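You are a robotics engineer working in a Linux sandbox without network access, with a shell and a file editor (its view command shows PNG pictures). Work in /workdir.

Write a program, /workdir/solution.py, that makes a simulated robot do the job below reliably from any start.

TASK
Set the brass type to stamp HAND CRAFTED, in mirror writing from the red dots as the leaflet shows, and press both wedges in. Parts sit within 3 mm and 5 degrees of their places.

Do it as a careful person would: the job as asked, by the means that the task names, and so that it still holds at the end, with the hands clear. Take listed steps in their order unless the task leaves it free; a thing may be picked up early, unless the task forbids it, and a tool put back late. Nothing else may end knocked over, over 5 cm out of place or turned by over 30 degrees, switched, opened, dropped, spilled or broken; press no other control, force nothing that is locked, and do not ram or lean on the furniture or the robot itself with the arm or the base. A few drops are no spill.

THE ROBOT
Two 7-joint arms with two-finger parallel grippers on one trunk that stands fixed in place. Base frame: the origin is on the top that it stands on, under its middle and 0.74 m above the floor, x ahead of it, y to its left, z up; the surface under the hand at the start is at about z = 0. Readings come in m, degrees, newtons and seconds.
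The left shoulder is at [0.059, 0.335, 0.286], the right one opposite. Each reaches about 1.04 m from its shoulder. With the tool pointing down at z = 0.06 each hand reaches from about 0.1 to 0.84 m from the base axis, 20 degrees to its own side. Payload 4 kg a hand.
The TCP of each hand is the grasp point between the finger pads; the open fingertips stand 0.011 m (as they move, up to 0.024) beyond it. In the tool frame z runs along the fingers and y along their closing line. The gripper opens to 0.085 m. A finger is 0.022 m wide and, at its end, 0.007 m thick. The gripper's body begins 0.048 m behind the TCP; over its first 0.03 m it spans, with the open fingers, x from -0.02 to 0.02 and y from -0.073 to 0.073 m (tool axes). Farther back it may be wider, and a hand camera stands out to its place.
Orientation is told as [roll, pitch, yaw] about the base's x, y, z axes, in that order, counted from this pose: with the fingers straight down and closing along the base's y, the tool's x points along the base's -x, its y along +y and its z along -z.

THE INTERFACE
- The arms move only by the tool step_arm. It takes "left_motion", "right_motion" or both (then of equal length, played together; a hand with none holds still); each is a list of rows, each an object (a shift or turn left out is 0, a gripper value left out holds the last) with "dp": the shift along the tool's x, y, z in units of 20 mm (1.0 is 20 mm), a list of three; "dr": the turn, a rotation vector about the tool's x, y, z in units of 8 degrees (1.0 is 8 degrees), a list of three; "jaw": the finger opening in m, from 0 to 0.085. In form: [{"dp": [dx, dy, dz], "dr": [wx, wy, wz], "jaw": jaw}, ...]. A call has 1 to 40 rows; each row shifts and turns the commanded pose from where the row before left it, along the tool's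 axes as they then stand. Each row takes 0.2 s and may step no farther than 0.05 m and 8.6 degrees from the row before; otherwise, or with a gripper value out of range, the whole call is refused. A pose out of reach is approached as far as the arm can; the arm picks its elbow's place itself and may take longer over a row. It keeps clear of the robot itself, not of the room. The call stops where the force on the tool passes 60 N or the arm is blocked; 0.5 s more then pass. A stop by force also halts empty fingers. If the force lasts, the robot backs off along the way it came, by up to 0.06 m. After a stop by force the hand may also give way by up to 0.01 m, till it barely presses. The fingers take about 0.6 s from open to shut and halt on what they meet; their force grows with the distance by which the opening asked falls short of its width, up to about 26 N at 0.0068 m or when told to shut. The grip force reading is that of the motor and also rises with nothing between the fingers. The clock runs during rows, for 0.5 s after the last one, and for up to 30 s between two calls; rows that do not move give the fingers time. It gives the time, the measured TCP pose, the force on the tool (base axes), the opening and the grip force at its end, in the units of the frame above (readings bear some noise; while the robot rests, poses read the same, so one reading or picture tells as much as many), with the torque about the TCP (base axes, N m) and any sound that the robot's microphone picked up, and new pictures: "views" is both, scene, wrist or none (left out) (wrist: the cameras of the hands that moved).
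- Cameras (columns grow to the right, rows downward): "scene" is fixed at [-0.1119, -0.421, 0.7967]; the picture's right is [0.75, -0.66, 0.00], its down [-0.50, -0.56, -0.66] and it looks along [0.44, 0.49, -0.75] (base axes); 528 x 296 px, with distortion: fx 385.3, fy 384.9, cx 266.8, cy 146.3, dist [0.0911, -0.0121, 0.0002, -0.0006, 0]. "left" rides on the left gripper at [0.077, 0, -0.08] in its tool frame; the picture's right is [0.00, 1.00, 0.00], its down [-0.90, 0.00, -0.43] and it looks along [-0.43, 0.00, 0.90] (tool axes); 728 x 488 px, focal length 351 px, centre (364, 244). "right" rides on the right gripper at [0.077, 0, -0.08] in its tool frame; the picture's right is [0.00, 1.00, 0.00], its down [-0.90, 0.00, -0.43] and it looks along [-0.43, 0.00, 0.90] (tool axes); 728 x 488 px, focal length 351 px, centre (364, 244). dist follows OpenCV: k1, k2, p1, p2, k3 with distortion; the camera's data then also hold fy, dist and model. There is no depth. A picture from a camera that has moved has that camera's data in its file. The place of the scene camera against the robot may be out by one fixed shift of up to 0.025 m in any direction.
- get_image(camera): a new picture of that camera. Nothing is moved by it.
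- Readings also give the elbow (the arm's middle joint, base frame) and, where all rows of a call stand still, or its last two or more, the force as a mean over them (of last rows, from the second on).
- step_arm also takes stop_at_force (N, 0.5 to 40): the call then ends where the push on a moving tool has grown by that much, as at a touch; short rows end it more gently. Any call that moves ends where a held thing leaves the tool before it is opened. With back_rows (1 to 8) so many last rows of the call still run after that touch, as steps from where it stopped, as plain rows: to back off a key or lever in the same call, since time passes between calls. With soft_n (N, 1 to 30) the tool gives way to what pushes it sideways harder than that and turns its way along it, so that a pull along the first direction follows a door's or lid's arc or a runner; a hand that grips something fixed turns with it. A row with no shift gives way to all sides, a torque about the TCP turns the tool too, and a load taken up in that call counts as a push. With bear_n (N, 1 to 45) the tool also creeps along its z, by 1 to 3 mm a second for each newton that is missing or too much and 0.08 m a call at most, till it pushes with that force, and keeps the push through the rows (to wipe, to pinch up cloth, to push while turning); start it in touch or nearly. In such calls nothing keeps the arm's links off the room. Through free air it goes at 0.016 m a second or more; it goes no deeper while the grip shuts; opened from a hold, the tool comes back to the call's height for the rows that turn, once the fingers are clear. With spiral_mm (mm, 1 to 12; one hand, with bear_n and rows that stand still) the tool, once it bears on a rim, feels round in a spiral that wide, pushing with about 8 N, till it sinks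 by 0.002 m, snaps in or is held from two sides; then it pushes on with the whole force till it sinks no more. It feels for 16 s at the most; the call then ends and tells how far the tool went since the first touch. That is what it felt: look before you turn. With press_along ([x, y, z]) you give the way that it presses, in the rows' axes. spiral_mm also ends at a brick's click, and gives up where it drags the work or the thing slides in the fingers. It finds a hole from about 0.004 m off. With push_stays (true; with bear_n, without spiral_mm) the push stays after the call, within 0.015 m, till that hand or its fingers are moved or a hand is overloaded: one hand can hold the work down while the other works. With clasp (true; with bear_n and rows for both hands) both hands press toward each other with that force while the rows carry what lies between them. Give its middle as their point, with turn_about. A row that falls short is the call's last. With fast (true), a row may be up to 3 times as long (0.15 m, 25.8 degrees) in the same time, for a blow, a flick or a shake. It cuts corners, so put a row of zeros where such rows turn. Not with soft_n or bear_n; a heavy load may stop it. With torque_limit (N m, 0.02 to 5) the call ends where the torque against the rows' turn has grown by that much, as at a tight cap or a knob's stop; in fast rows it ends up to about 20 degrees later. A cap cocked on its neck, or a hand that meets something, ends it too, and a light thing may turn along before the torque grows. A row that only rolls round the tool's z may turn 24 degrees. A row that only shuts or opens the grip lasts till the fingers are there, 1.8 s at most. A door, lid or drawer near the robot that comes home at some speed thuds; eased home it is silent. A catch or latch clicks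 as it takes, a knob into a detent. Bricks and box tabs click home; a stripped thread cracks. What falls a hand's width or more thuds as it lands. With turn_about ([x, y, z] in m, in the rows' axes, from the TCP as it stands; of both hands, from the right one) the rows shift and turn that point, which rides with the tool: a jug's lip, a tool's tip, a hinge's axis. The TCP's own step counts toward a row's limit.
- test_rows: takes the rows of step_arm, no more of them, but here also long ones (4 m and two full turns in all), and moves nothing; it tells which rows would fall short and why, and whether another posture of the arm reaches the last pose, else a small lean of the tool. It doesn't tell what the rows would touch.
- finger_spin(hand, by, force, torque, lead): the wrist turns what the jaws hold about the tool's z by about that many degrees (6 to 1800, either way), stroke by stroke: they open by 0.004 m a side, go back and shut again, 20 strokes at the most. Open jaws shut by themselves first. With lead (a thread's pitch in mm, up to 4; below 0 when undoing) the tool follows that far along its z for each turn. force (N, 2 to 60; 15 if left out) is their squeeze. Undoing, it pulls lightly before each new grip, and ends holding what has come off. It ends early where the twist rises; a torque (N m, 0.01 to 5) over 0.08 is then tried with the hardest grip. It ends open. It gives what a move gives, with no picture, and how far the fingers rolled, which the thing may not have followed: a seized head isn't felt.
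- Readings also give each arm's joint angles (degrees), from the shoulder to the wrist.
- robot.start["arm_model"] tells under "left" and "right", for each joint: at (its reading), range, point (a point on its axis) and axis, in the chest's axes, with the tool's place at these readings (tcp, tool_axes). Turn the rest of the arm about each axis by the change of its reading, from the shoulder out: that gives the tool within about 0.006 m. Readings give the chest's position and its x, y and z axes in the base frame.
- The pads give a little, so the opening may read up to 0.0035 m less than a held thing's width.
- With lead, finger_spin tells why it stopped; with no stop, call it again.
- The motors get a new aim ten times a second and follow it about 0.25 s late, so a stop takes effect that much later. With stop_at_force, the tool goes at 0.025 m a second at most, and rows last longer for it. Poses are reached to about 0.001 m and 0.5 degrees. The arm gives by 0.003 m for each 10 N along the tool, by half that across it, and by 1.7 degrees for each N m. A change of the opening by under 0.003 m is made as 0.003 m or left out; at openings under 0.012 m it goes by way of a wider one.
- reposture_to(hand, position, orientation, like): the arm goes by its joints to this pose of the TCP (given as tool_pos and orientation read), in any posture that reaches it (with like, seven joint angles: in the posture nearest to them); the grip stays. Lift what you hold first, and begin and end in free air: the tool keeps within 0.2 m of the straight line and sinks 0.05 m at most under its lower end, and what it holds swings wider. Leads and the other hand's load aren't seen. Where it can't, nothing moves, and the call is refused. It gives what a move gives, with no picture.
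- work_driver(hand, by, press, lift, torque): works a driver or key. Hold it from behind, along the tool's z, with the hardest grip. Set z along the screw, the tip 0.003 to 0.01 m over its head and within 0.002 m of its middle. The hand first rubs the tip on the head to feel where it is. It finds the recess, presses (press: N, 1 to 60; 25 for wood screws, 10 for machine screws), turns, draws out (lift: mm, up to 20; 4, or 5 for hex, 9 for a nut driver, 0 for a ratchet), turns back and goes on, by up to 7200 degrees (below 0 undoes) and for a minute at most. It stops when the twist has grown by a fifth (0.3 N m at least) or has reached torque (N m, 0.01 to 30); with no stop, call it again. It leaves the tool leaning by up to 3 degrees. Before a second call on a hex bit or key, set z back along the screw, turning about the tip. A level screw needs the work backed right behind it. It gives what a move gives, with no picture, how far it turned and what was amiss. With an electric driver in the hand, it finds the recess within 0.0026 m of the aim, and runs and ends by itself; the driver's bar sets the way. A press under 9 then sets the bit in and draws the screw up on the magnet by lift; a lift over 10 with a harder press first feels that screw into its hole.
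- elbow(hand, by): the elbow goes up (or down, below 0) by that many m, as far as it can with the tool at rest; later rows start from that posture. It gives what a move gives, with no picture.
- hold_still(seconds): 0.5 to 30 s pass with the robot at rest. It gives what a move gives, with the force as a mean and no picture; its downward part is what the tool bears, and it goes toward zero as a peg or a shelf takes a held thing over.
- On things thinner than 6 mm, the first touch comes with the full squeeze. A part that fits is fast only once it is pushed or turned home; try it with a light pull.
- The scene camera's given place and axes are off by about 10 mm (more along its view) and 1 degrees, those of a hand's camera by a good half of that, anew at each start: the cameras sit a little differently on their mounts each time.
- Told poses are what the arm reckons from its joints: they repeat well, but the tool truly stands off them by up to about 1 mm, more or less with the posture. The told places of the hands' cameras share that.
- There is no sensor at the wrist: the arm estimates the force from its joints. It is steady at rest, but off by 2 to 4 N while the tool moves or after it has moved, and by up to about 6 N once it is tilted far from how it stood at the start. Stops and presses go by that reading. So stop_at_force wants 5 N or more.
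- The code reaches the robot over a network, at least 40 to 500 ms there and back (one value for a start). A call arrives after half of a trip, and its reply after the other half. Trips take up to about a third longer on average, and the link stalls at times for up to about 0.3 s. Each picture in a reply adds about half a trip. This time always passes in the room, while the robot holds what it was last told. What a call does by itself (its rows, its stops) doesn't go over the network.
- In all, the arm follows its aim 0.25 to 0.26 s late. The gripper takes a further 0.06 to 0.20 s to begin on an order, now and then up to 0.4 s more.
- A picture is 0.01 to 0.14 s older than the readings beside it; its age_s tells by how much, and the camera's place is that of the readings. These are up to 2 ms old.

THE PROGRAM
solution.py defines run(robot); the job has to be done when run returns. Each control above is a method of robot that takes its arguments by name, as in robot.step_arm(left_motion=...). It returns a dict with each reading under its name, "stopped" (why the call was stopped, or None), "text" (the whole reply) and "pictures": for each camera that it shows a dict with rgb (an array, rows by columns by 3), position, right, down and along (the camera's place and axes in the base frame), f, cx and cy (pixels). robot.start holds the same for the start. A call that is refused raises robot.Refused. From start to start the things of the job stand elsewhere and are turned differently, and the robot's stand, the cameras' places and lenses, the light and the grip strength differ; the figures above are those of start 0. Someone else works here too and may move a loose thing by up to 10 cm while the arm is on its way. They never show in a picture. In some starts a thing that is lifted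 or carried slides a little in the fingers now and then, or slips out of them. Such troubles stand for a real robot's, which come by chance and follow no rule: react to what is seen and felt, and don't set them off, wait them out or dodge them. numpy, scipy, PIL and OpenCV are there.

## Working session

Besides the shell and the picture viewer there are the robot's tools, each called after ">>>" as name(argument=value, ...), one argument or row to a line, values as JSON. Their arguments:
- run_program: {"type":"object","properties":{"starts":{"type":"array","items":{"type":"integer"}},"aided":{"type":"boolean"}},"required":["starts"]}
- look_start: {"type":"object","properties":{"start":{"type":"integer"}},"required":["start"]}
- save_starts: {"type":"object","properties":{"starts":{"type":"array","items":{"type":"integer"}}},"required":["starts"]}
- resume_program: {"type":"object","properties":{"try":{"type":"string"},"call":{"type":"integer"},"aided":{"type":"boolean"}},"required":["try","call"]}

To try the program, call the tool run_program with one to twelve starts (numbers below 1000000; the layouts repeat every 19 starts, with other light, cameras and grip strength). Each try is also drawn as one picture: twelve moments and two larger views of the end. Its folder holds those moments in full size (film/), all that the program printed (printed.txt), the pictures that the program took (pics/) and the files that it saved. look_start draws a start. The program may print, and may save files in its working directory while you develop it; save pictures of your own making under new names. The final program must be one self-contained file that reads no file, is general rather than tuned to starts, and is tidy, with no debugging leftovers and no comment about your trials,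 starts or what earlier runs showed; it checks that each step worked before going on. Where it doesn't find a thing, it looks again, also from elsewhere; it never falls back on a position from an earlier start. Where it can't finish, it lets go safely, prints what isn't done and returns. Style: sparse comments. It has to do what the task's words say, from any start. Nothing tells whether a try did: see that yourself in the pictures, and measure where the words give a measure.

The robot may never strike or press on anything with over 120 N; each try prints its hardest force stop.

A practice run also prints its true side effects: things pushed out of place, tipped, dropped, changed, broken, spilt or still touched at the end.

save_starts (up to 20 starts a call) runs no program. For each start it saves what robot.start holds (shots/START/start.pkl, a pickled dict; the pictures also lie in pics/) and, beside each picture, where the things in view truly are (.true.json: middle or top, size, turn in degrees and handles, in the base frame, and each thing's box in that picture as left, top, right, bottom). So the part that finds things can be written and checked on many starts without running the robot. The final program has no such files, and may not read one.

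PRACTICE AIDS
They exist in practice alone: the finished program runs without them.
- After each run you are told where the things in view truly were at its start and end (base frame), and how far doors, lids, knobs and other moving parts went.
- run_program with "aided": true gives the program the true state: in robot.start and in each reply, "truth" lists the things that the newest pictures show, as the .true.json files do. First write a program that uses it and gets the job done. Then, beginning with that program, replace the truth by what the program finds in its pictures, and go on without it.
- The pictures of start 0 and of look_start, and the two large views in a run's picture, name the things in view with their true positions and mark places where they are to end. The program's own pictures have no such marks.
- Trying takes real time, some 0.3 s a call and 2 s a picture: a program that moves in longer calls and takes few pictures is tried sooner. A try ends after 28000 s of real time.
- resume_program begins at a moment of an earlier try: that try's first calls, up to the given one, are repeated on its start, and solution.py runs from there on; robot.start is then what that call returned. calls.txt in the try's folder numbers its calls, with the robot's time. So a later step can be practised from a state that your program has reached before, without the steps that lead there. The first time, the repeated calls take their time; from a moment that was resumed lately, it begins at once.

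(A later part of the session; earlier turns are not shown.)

```bash
cd /workdir && wc -l dev/src/* && cat dev/build.py && cat dev/src/80_job.py
```

```text
  149 dev/src/10_geom.py
  128 dev/src/20_parts.py
  146 dev/src/30_hand.py
  168 dev/src/40_view.py
  147 dev/src/45_finder.py
  175 dev/src/50_scene.py
  170 dev/src/60_mover.py
  170 dev/src/70_handler.py
  271 dev/src/80_job.py
 1524 total
import sys,glob,re
def source(debug=True):
    s='\n\n'.join(open(f).read().strip('\n')+'\n' for f in sorted(glob.glob('/workdir/dev/src/*.py')))
    return s if debug else re.sub(r'(?m)^ *(note|checkpoint)\(.*\n','',s)
if __name__=='__main__':
    s=source(len(sys.argv)>1)
    for f in sys.argv[1:]: s+='\n\n'+open(f).read()
    open('/workdir/solution.py','w').write(s.rstrip('\n')+'\n')
# ---------------------------------------------------------------- the job

PATIENCE = 24


class Job(Handler):
    def __init__(self, robot):
        super().__init__(robot, Scene())
        self.ready, self.locked = False, 0

    # -- getting to know the bench

    def locate_holder(self, arms):
        spots = ((330, -20), (330, 80), (330, -120), (250, 0), (400, 0), (300, 200), (300, -220))
        for yaw, spot in itertools.product((90, 150), spots):
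            view = self.look_at(np.r_[spot, 0.0], 300, arms[0].sign * yaw, 0.2, arms=arms, opening=85)
            holder = find_holder(view, self.scene.contents())
            if holder is not None:
                return level_holder(holder)
        raise Trouble('the holder is not to be seen')

    def calibrate(self, arm):
        sightings, holder = [], self.scene.holder
        for yaw, ahead, aside, height in ((175, 45, 0, 125), (90, 45, 50, 125), (90, 20, -50, 95), (15, 35, 0, 110)):
            pose = tool_pose(np.r_[holder[:2, 3], height], arm.sign * yaw + self.doubt * self.random.normal())
            move = self.choose([pose @ frame((-ahead, aside, 0))], 0, 85, arms=[arm])
            if move:
                self.go(move)
                view = arm.look(85)
                seen = find_holder(view)
                if seen is not None:
                    sightings.append((view.tool, view.to_camera @ seen))
        mount, holder, miss = calibrate(sightings, holder) if len(sightings) > 2 else (None, None, np.inf)
        note('calibrated', arm.side, len(sightings), miss)
        if miss > 1:
            raise Trouble('the %s camera could not be calibrated' % arm.side)
        arm.mount = mount
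        self.scene.centre_on(holder)

    def strips(self, shift=(0, 0)):
        return [self.scene.board[:3, 3] + (shift[0] - 35, shift[1] + y, 0) for y in np.arange(-3, 4) * 105.0]

    def set_up(self):
        for step, arm in itertools.product((self.draw_back, self.park), self.arms):
            step(arm)
        self.scene.centre_on(self.locate_holder(self.arms[:1]))
        views = []
        for arm in self.arms:
            self.calibrate(arm)
            for point in self.strips()[3::arm.sign]:
                views.append(self.look_at(point, 255, arm.sign * 90, 0.1, 20, [arm], 85))
        self.scene.fit_board(views)
        for view in views:
            self.scene.observe(view)
        note('parts', [(part.kind, part.place.round().tolist()) for part in self.scene.parts])
        self.ready = True

    # -- finding the next part

    def candidates(self, kind):
        """Parts that are, or may turn out to be, of this kind: the surest and nearest first."""
        parts = [part for part in self.scene.parts if part.kind == kind or part.kind == BRASS and kind != WEDGE]
        return sorted(parts, key=lambda part: (not part.detail, part.kind != kind, not part.upright,
                                               np.linalg.norm(part.place - self.scene.holder[:3, 3])))

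    def search(self, is_found):
        """Looks over the bench, beginning where a part was last known to be."""
        points = self.strips(self.random.uniform(-50, 50, 2))
        if self.scene.lead is not None:
            lead = np.r_[self.scene.lead[:2], BOARD_TOP]
            points = [lead] + sorted(points, key=lambda point: np.linalg.norm(point - lead))
        self.scene.lead = None
        for point in points:
            self.scene.observe(self.look_at(point, 265, slant=20, opening=85))
            if is_found():
                return True
        return False

    def sight(self, part, view):
        """What a new picture shows in the place of this part."""
        near = [new for new in self.scene.observe(view) if view.gap(new.place, part.place) < 14]
        self.scene.forget(part)
        self.scene.parts = [old for old in self.scene.parts
                            if view.gap(old.place, part.place) > 10 and old not in near] + near
        return min(near, key=lambda new: view.gap(new.place, part.place), default=None)

    def telling_side(self, part, tried):
        """A wedge shows its taper from the side, a fallen block its face from the end."""
        way = part.pose[:3, 1] if part.kind == WEDGE or abs(part.pose[2, 2]) > 0.5 else -part.pose[:3, 2]
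        yaw = max(heading(way) + np.array([10, 190, 100, 280, -35, 145]),
                  key=lambda yaw: min([35] + [abs(wrap(yaw - other)) for other in tried]))
        view = self.look_at(part.place, 165, yaw, 0.12, 37)
        tried += [yaw, heading(part.place - view.eye)]
        return view

    def inspect(self, part, slot):
        """Looks closely at a part. One that is not a readable block is looked at until it is clear how it lies."""
        grasp, tried, views = part.upright and self.setting_grasp(part, slot), [], []
        for attempt in range(5):
            if grasp and not attempt:
                view = self.look_at(part.place, 172, tool_angles(grasp.move.pose)[0], 0.1, arms=[grasp.move.arm])
            else:
                view = self.telling_side(part, tried)
            part = self.sight(part, view)
            if part is None or part.kind in GLYPHS:
                break
            if part.detail:
                views.append(view)
                best, rival = study(views, part, self.scene.level(part.place))
                note('study', part.kind, best.place, best.pose[:3, 2], 'fit %.2f %.2f' % (best.fit, rival.fit))
                part.body, part.pose, part.fit = best.body, best.pose, best.fit
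                if best.fit - rival.fit > 0.12:
                    break
        return part

    # -- setting

    def grip_is_true(self, view, part):
        """Whether the part still sits between the pads as it was taken."""
        expected = view.tool @ part.pose
        if part.kind == WEDGE:
            pose, fit = fit_edges(body_tracer([view], part.body), expected, (2, 0.4, 0, 0, 0, 0), (10, 6, 3), view.tool)
        else:
            pose, fit = max((match_glyph(view, part.kind, shifted(expected, view.tool[:3, 0] * shift),
                                         (2, 0.5, 0, 0, 0, 0), view.tool) for shift in (-2, 0, 2)), key=lambda fit: fit[1])
        note('grip', part.kind, carry(inverse(view.tool), pose[:3, 3]) - part.place, round(fit, 2))
        return apart(pose, expected)[0] < 3 and fit > (0.3 if part.kind == WEDGE else 0.65)

    def is_set(self, view, kind, slot):
        if kind == WEDGE:
            pose, fit = fit_edges(body_tracer([view], BODIES[WEDGE]), shifted(slot, Z), (1, 0.4, 1.5, 0, 0, 0), (6, 3), slot)
        else:
            pose, fit = match_glyph(view, kind, slot, (2, 1, 0, 0, 0, 5), slot)
        shift, angle = apart(slot, pose)
        note('set', kind, round(fit, 2), carry(inverse(slot), pose[:3, 3]), round(angle, 1))
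        return fit > 0.4 and shift < 3.5 if kind == WEDGE else fit > 0.88 and shift < 2 and angle < 4

    def enter(self, arm, entry):
        """Lowers a part into the slot; if it lands on the rim, it is rubbed across until it drops in."""
        arm.slide(shifted(entry, Z * (HEIGHT + 8)))
        for sweep in (2.5, 4, None):
            high = self.feel(arm, entry, -Z, (2, 4))
            note('down', round(high, 1), arm.force)
            if high < 5.5:
                return high
            if sweep is None or high > 16:
                raise Trouble('the %s did not enter the slot' % self.held[1].name)
            arm.play([shifted(entry, Z * (high - 2) + self.scene.holder[:3, 1] * sweep * np.sin(phase))
                      for phase in np.linspace(0, 2 * np.pi, 21)])

    def insert(self, row):
        arm, part = self.held
        gap = 0 if part.kind == WEDGE else GAP
        move = self.choose([self.scene.next_slot(row) @ frame(-X * gap) @ inverse(part.pose)], 0, DEPTH + 7,
                           CARRY_HEIGHT - HOLDER_TOP + SLOT_DEPTH, [arm])
        if move is None:
            raise Trouble('the way into the slot is not free')
        self.go(move)
        view = arm.look()
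        self.check_held()
        if not self.grip_is_true(view, part):
            raise Trouble('the %s has shifted in the fingers' % part.name)
        self.scene.refit_holder(view, [view.tool @ part.pose @ frame(Z * drop) for drop in (0, -4)], part.body)
        seat, along = self.scene.next_slot(row) @ inverse(part.pose), self.scene.holder[:3, 0]
        high = self.enter(arm, shifted(seat, -along * gap))
        if gap:
            arm.play([shifted(seat, Z * (high + 0.3) - along * gap)])
            short = self.feel(arm, shifted(seat, Z * (high + 0.3)), along, (2, 4, 6))
            note('slid', round(short, 1), arm.force)
        self.release()
        arm.slide(move.hover)
        view = arm.look()
        self.scene.refit_holder(view, [self.scene.next_slot(row)], part.body)
        done = self.is_set(view, part.kind, self.scene.next_slot(row))
        self.scene.filled[row] += done
        self.scene.observe(view)
        if not done:
            raise Trouble('the %s does not sit right' % part.name)

    def press(self, row):
        """Pushes the wedge home with the shut fingertips, beside the last letter."""
        top = self.scene.slot(row, len(ROWS[row])).pose @ frame(Z * (BODIES[WEDGE].half[2] + 2.5))
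        yaw = heading(top[:3, 0])
        poses = [tool_pose(carry(top, (-aside, 0, finger_reach(0))), yaw + angle)
                 for angle, aside in ((0, 7), (180, 7), (90, 4), (270, 4))]
        move = self.choose(poses, 0, 0, CARRY_HEIGHT - top[2, 3], then=shifted(np.array(poses), -Z * 25))
        if move is None:
            raise Trouble('the wedge cannot be reached')
        arm, heights = move.arm, []
        self.go(move)
        arm.jaws(0)
        arm.slide(shifted(move.pose, Z * 3), stop_at_force=12)
        free = arm.force[2]
        for _ in range(14):
            arm.slide(shifted(arm.aim, -Z * 3), 1.0)
            push = arm.force[2] - free
            note('press', arm.pose[2, 3], round(push, 1), arm.snapped)
            if push > 3:
                heights.append(arm.pose[2, 3])
            snapped = any(arm.snapped for arm in self.arms)
            if arm.stopped or push > (22 if snapped else 46):
                break
        arm.slide(move.hover, 8)
        view = arm.look(DEPTH + 7)
        self.scene.refit_holder(view)
        if not (snapped or heights and heights[0] - heights[-1] > 1.2):
            self.scene.filled[row] -= 1
            self.scene.observe(view)
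            raise Trouble('the wedge did not snap home')
        self.locked += 1

    def advance(self):
        """Does the next thing that brings the job on."""
        row = self.locked
        if not self.ready:
            return self.set_up()
        if self.scene.holder_lost:
            self.scene.holder, self.scene.holder_lost = self.locate_holder(self.arms), False
        if self.lost:
            self.lost = False
            self.search(self.scene.is_complete)
        if self.scene.filled[row] > len(ROWS[row]):
            return self.press(row)
        kind, slot = self.scene.slot(row, self.scene.filled[row]).kind, self.scene.next_slot(row)
        strays = [part for part in self.scene.parts if self.scene.level(part.place) > BOARD_TOP]
        if not strays and not self.candidates(kind) and not self.search(lambda: self.candidates(kind)):
            raise Trouble('no %s is to be seen' % name_of(kind))
        part = self.inspect((strays or self.candidates(kind))[0], slot)
        note('inspected', kind, part and (part.kind, part.place, part.pose[:3, 2], round(part.fit, 2)))
        if part is None:
            self.lost = not self.scene.is_complete()
            return
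        grasp = part.kind == kind and part.upright and len(strays) < 2 and self.setting_grasp(part, slot)
        if grasp:
            self.take(part, grasp)
            for arm in self.arms:
                arm.snapped = False
            self.insert(row)
        elif part.kind in (kind, BRASS) or self.scene.level(part.place) > BOARD_TOP:
            self.bring_out(part)

    def work(self):
        """Returns what is left undone."""
        idle, reason = 0, 'the parts could not be made ready'
        while self.locked < len(ROWS) and idle < PATIENCE:
            checkpoint(self)
            before = sum(self.scene.filled) + self.locked
            try:
                self.free_hands()
                self.advance()
            except (Trouble, self.robot.Refused) as trouble:
                note('TROUBLE', trouble)
                self.doubt, reason = min(self.doubt + 2, 10), str(trouble)
            idle += 1
            if sum(self.scene.filled) + self.locked > before:
                idle, self.doubt = 0, 0
        return ['row %s is not set and wedged: %s' % (text, reason) for text in ROWS[self.locked:]]

    def finish(self):
        for step in (self.free_hands, *(functools.partial(self.park, arm) for arm in self.arms)):
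            try:
                step()
            except (Trouble, self.robot.Refused) as trouble:
                print('Could not clear the hands:', trouble)


def run(robot):
    job = Job(robot)
    undone = job.work()
    job.finish()
    print('\n'.join(undone) or 'Both rows are set and wedged.')
```

```bash
cd /workdir && cat dev/src/70_handler.py && cat dev/rec.py
```

```text
# ---------------------------------------------------------------- grasps

PROUD = 1.5
GAP = 5.0
Grasp = collections.namedtuple('Grasp', 'move opening grip axes')


def grasp_at(part, across, pitch, offset, tip_z):
    """The tool pose with the pads on the part's two sides and their lowest corner at this height."""
    pose = tool_pose((0, 0, 0), heading(across) - 90, pitch)
    tip = part.place + offset * np.cross(Z, across)
    tip[2] = tip_z + PAD_HALF * abs(np.sin(np.radians(pitch)))
    return shifted(pose, tip - pose[:3, 2] * finger_reach(DEPTH))


def pad_area(part, axis, grasp):
    face = lattice(*np.roll(part.half, -1 - axis)[:2] - 0.5, 1).reshape(-1, 3)
    face = carry(inverse(grasp) @ part.pose, np.roll(face, axis + 1, 1))
    return np.sum((np.abs(face[:, 0]) < PAD_HALF) & (face[:, 2] < finger_reach(DEPTH)))


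class Handler(Mover):
    """Takes parts up and puts them down."""

    def __init__(self, robot, scene):
        super().__init__(robot, scene)
        self.held, self.lost = None, False

    def setting_grasp(self, part, slot):
        """From straight above, with the pads short of the side that is to meet its neighbour."""
        poses, costs, grips = [], [], []
        for half_turn, sign, depth, proud in itertools.product((0, 180)[:1 + (part.kind in SYMMETRIC)], (1, -1),
                                                               (9, 6.5), (PROUD, 3.5, 0)):
            pose = part.pose @ spin(half_turn)
            across = sign * pose[:3, 1]
            offset = (part.half[0] - proud - PAD_HALF) * (pose[:3, 0] @ np.cross(Z, across))
            poses.append(grasp_at(part, across, 0, offset, part.place[2] + part.half[2] - depth))
            grips.append(inverse(poses[-1]) @ pose)
            costs.append(9 - depth + abs(proud - PROUD))
        then = np.array([slot @ inverse(grip) for grip in grips])
        rise = max(CARRY_HEIGHT - (part.place[2] - part.half[2]), 30)
        for opening in (DEPTH + 12, DEPTH + 7):
            move = self.choose(poses, np.array(costs), opening, rise, ignore=part, then=then)
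            if move:
                return Grasp(move, opening, grips[move.index], UPRIGHT)
        return None

    def moving_grasp(self, part):
        """A grasp for taking a part to a free spot, and for turning it toward upright on the way if it can."""
        level, options = self.scene.level(part.place), []
        hand, radii = hand_balls(DEPTH + 12, 100)
        for axis, sign, quarter in itertools.product(np.flatnonzero(np.abs(part.pose[2, :3]) < 0.5),
                                                     (1, -1), (0, 90, -90)):
            across = sign * part.pose[:3, axis]
            axes = turn(across * quarter) @ part.pose[:3, :3]
            if quarter and axes[2, 2] < part.pose[2, 2] + 0.5:
                continue
            for pitch, offset, rise in itertools.product((0, 20, -20, -28, -35, 35, 55, 62), range(-8, 9, 2), (2, 6)):
                grasp = grasp_at(part, across, pitch, offset, level + rise)
                put = resting(part.body, axes, np.zeros(3), 0) @ inverse(part.pose) @ grasp
                lowest, area = (carry(put, hand)[:, 2] - radii).min(), pad_area(part, axis, grasp)
                if lowest > 2 and area > 50 and put[2, 2] < -0.4:
                    cost = (max(200 - area, 0) / 25 + max(8 - lowest, 0) / 2 + (abs(pitch) / 15 + 20) * (not quarter)
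                            + 30 * (part.kind == WEDGE and axis == 2))
                    options.append((grasp, cost, axes, 2 * part.half[axis]))
        grasps = []
        for width in {option[3] for option in options}:
            poses, costs, axes, _ = zip(*[option for option in options if option[3] == width])
            for spare in (12, 8, 5):
                move = self.choose(poses, np.array(costs) + 12 - spare, width + spare, CARRY_HEIGHT - level,
                                         ignore=part)
                if move:
                    grasps.append(Grasp(move, width + spare, inverse(move.pose) @ part.pose, axes[move.index]))
        if not grasps:
            raise Trouble('the fingers find no room round the %s' % part.name)
        return min(grasps, key=lambda grasp: grasp.move.cost)

    def take(self, part, grasp):
        move, arm = grasp.move, grasp.move.arm
        self.go(move)
        arm.jaws(grasp.opening)
        self.scene.forget(part)
        self.lost = True
        arm.slide(move.pose, stop_at_force=12)
        if arm.stopped or apart(arm.pose, move.pose)[0] > 2.5:
            raise Trouble('the fingers met something on the way to the %s' % part.name)
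        arm.jaws(0)
        width = 2 * np.abs(grasp.grip[1, :3]) @ part.half
        if arm.opening < 5 or abs(arm.opening - width) > 2 and part.kind != BRASS:
            arm.jaws(grasp.opening)
            raise Trouble('the %s was not where it had been seen' % part.name)
        part.pose = grasp.grip
        self.held, self.lost, arm.load = (arm, part), False, part.hull()
        arm.slide(move.hover)
        self.check_held()

    def check_held(self):
        arm, part = self.held
        if arm.stopped or arm.opening < 5:
            raise Trouble('the %s slipped' % part.name)

    def release(self):
        arm, part = self.held
        arm.play([arm.pose])
        arm.jaws(arm.opening + 7)
        return self.let_go()

    def let_go(self):
        arm, part = self.held
        self.held, arm.load = None, np.zeros((0, 3))
        part.pose = arm.pose @ part.pose
        self.scene.lead = part.place
        return part

    def feel(self, arm, goal, way, extras):
        """Goes to the goal and on along the way until the hand is held back. Returns how far short it is then."""
        for extra in extras:
            arm.slide(shifted(goal, way * extra), stop_at_force=10)
            if arm.stopped or (arm.aim - arm.pose)[:3, 3] @ way > 1.1:
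                break
        if arm.opening < 5:
            raise Trouble('the part has left the fingers')
        return (goal - arm.pose)[:3, 3] @ way

    def free_spots(self, near):
        spots = carry(self.scene.board, lattice(*BOARD.half[:2] - 28, 20).reshape(-1, 3))
        room = np.min([box_distance(spots + Z * 10, pose, half) for pose, half, _ in self.scene.ground(0)[2:]], 0)
        costs = (np.linalg.norm(spots - near, axis=1) + np.linalg.norm(spots - self.scene.holder[:3, 3], axis=1)
                 + 8 * np.maximum(50 - room, 0) + 3 * np.maximum(230 - spots[:, 0], 0)) / 100
        picks = [k for k in np.argsort(costs) if room[k] > 25]
        return [(spots[k], costs[k]) for k in picks[:80:5]]

    def put_down(self, axes):
        """Stands what is held on a free spot of the board, with these axes but for a turn about the vertical."""
        arm, part = self.held
        options = [(resting(part.body, turn(Z * yaw) @ axes, spot, BOARD_TOP) @ inverse(part.pose), cost)
                   for spot, cost in self.free_spots(arm.pose[:3, 3]) for yaw in range(0, 360, 24)]
        poses, costs = zip(*options)
        move = self.choose(poses, np.array(costs), arm.opening + 8, CARRY_HEIGHT - BOARD_TOP, [arm])
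        if move is None:
            raise Trouble('there is no room to put the %s down' % part.name)
        self.go(move)
        arm.slide(shifted(move.pose, Z * 20))
        self.check_held()
        self.feel(arm, move.pose, -Z, (1.5, 3.5, 5.5))
        self.scene.parts.append(self.release())
        arm.slide(move.hover)

    def bring_out(self, part):
        grasp = self.moving_grasp(part)
        self.take(part, grasp)
        self.put_down(grasp.axes)

    def rise(self, arm):
        lowest = carry(arm.aim, hand_balls(arm.opening, 100, arm.load)[0])[:, 2].min()
        if lowest < CARRY_HEIGHT - 10:
            arm.lift(CARRY_HEIGHT - lowest)

    def free_hands(self):
        """After a trouble: lifts the hands, puts down what they hold, and looks where a lost part may lie."""
        if self.held and self.held[0].opening < 5:
            self.let_go()
            self.lost = True
        for arm in self.arms:
            self.rise(arm)
        if self.held:
            arm, part = self.held
            axes = arm.pose[:3, :3] @ part.pose[:3, :3]
            self.put_down(max((UPRIGHT, INVERTED, ON_SIDE, ON_SIDE.T, ON_FRONT, ON_FRONT.T),
                              key=lambda rest: rest[2] @ axes[2]))
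import pickle,time
LOG=[]; TRUTH=[]; REC=[None]
class Recorder:
    def __init__(s,robot): s.r=robot; s.start=robot.start; s.Refused=robot.Refused; s.n=0; s.last=robot.start; REC[0]=s
    def __getattr__(s,name):
        def call(**kw):
            try: r=getattr(s.r,name)(**kw)
            except s.Refused as e:
                with open('trace.txt','a') as f: print('REFUSED',name,{k:(np.round(v,3).tolist() if isinstance(v,list) and 'motion' not in k else v) for k,v in kw.items()},e,file=f)
                note('REFUSED',e); raise
            s.last=r; s.n+=1; h=kw.get('hand') or ('left' if 'left_motion' in kw else 'right')
            held=''
            if r.get('truth'):
                y,p,ro=r[h+'_orientation'][::-1]; T=tool_pose(np.array(r[h+'_tool_pos'])*1000,y,p,ro)
                for t in r['truth']:
                    c=carry(inverse(T),np.array(t['centre'])*1000)
                    if np.linalg.norm(c-(0,0,25))<22 and r[h+'_opening']<.021: held='| %s %s t%d'%(t['name'][:8],c.round(),t['tilt'])
                TRUTH.append((s.n,r['truth']))
            with open('trace.txt','a') as f: print(s.n,r['time'],name[:4],h[0],np.array(r[h+'_tool_pos'])*1000,np.array(r[h+'_orientation']).round().astype(int),'q',np.array(r[h+'_joint angles']).round().astype(int),'o %.1f'%(r[h+'_opening']*1000),'F',np.array(r[h+'_wrist_force']).round().astype(int),held,(r['stopped'] or '')[:90],r.get('heard',''),file=f)
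            if r['stopped'] and 'as much as was asked' not in r['stopped']: note('STOP',r['stopped'][:150])
            if r.get('heard','snap')!='snap': note('HEARD',r['heard'])
            for c,pic in r.get('pictures',{}).items():
                if c!='scene':
                    pic=dict(pic); pic['png']=cv2.imencode('.png',pic.pop('rgb'))[1]
                    LOG.append(dict(n=s.n,hand=c,read={k:v for k,v in r.items() if k not in('pictures','text','truth')},pic=pic,truth=r.get('truth')))
            return r
        return call
def save(job): pickle.dump(dict(log=LOG,truth=TRUTH,mounts={a.side:a.mount for a in job.arms},holder=job.scene.holder),open('log.pkl','wb'))
np.set_printoptions(suppress=True,linewidth=200,precision=1,legacy='1.25')
def note(*a):
    with open('dbg.txt','a') as f: print(REC[0].n,*a,file=f)
def plain(p): return dict(kind=p.kind,body=[k for k,b in BODIES.items() if b is p.body][0],pose=p.pose,fit=p.fit,detail=p.detail)
def unplain(d): return Part(d['kind'],BODIES[d['body']],d['pose'],d['fit'],d['detail'])
STATES={}
def checkpoint(job):
    s=job.scene
    STATES[job.robot.n]=dict(mounts={a.side:a.mount for a in job.arms},aims={a.side:a.aim for a in job.arms},whites={a.side:w for a,w in s.whites.items()},parts=[plain(p) for p in s.parts],
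        scene=dict(holder=s.holder,board=s.board,filled=list(s.filled),lead=s.lead,holder_lost=s.holder_lost),job=dict(ready=job.ready,lost=job.lost,locked=job.locked,doubt=job.doubt),
        held=job.held and (job.held[0].side,plain(job.held[1])),last={k:v for k,v in job.robot.last.items() if k not in('pictures','text','truth')},start={k:job.robot.start[k] for k in('arm_model','chest position','chest axes')})
    pickle.dump(STATES,open('states.pkl','wb'))
    note('---- t',job.robot.last['time'],s.filled,job.locked,'cpu %.0f'%time.process_time())
def restore(robot,folder,n):
    d=pickle.load(open('/workdir/runs/%s/states.pkl'%folder,'rb'))[n]; robot=Recorder(robot); robot.last=robot.start=dict(d['last'],**d['start']); robot.n=n; job=Job(robot); s=job.scene
    s.__dict__.update(d['scene']); job.__dict__.update(d['job']); s.parts=[unplain(p) for p in d['parts']]
    for a in job.arms:
        a.mount,a.aim=d['mounts'][a.side],d['aims'][a.side]
        if a.side in d['whites']: s.whites[a]=d['whites'][a.side]
        if d['held'] and d['held'][0]==a.side: job.held=a,unplain(d['held'][1]); a.load=job.held[1].hull()
    return job
def run(robot):
    job=restore(robot,*RESUME) if RESUME else Job(Recorder(robot))
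    try:
        undone=job.work(); job.finish(); print('\n'.join(undone) or 'Both rows are set and wedged.')
    finally: save(job)
RESUME=None
```

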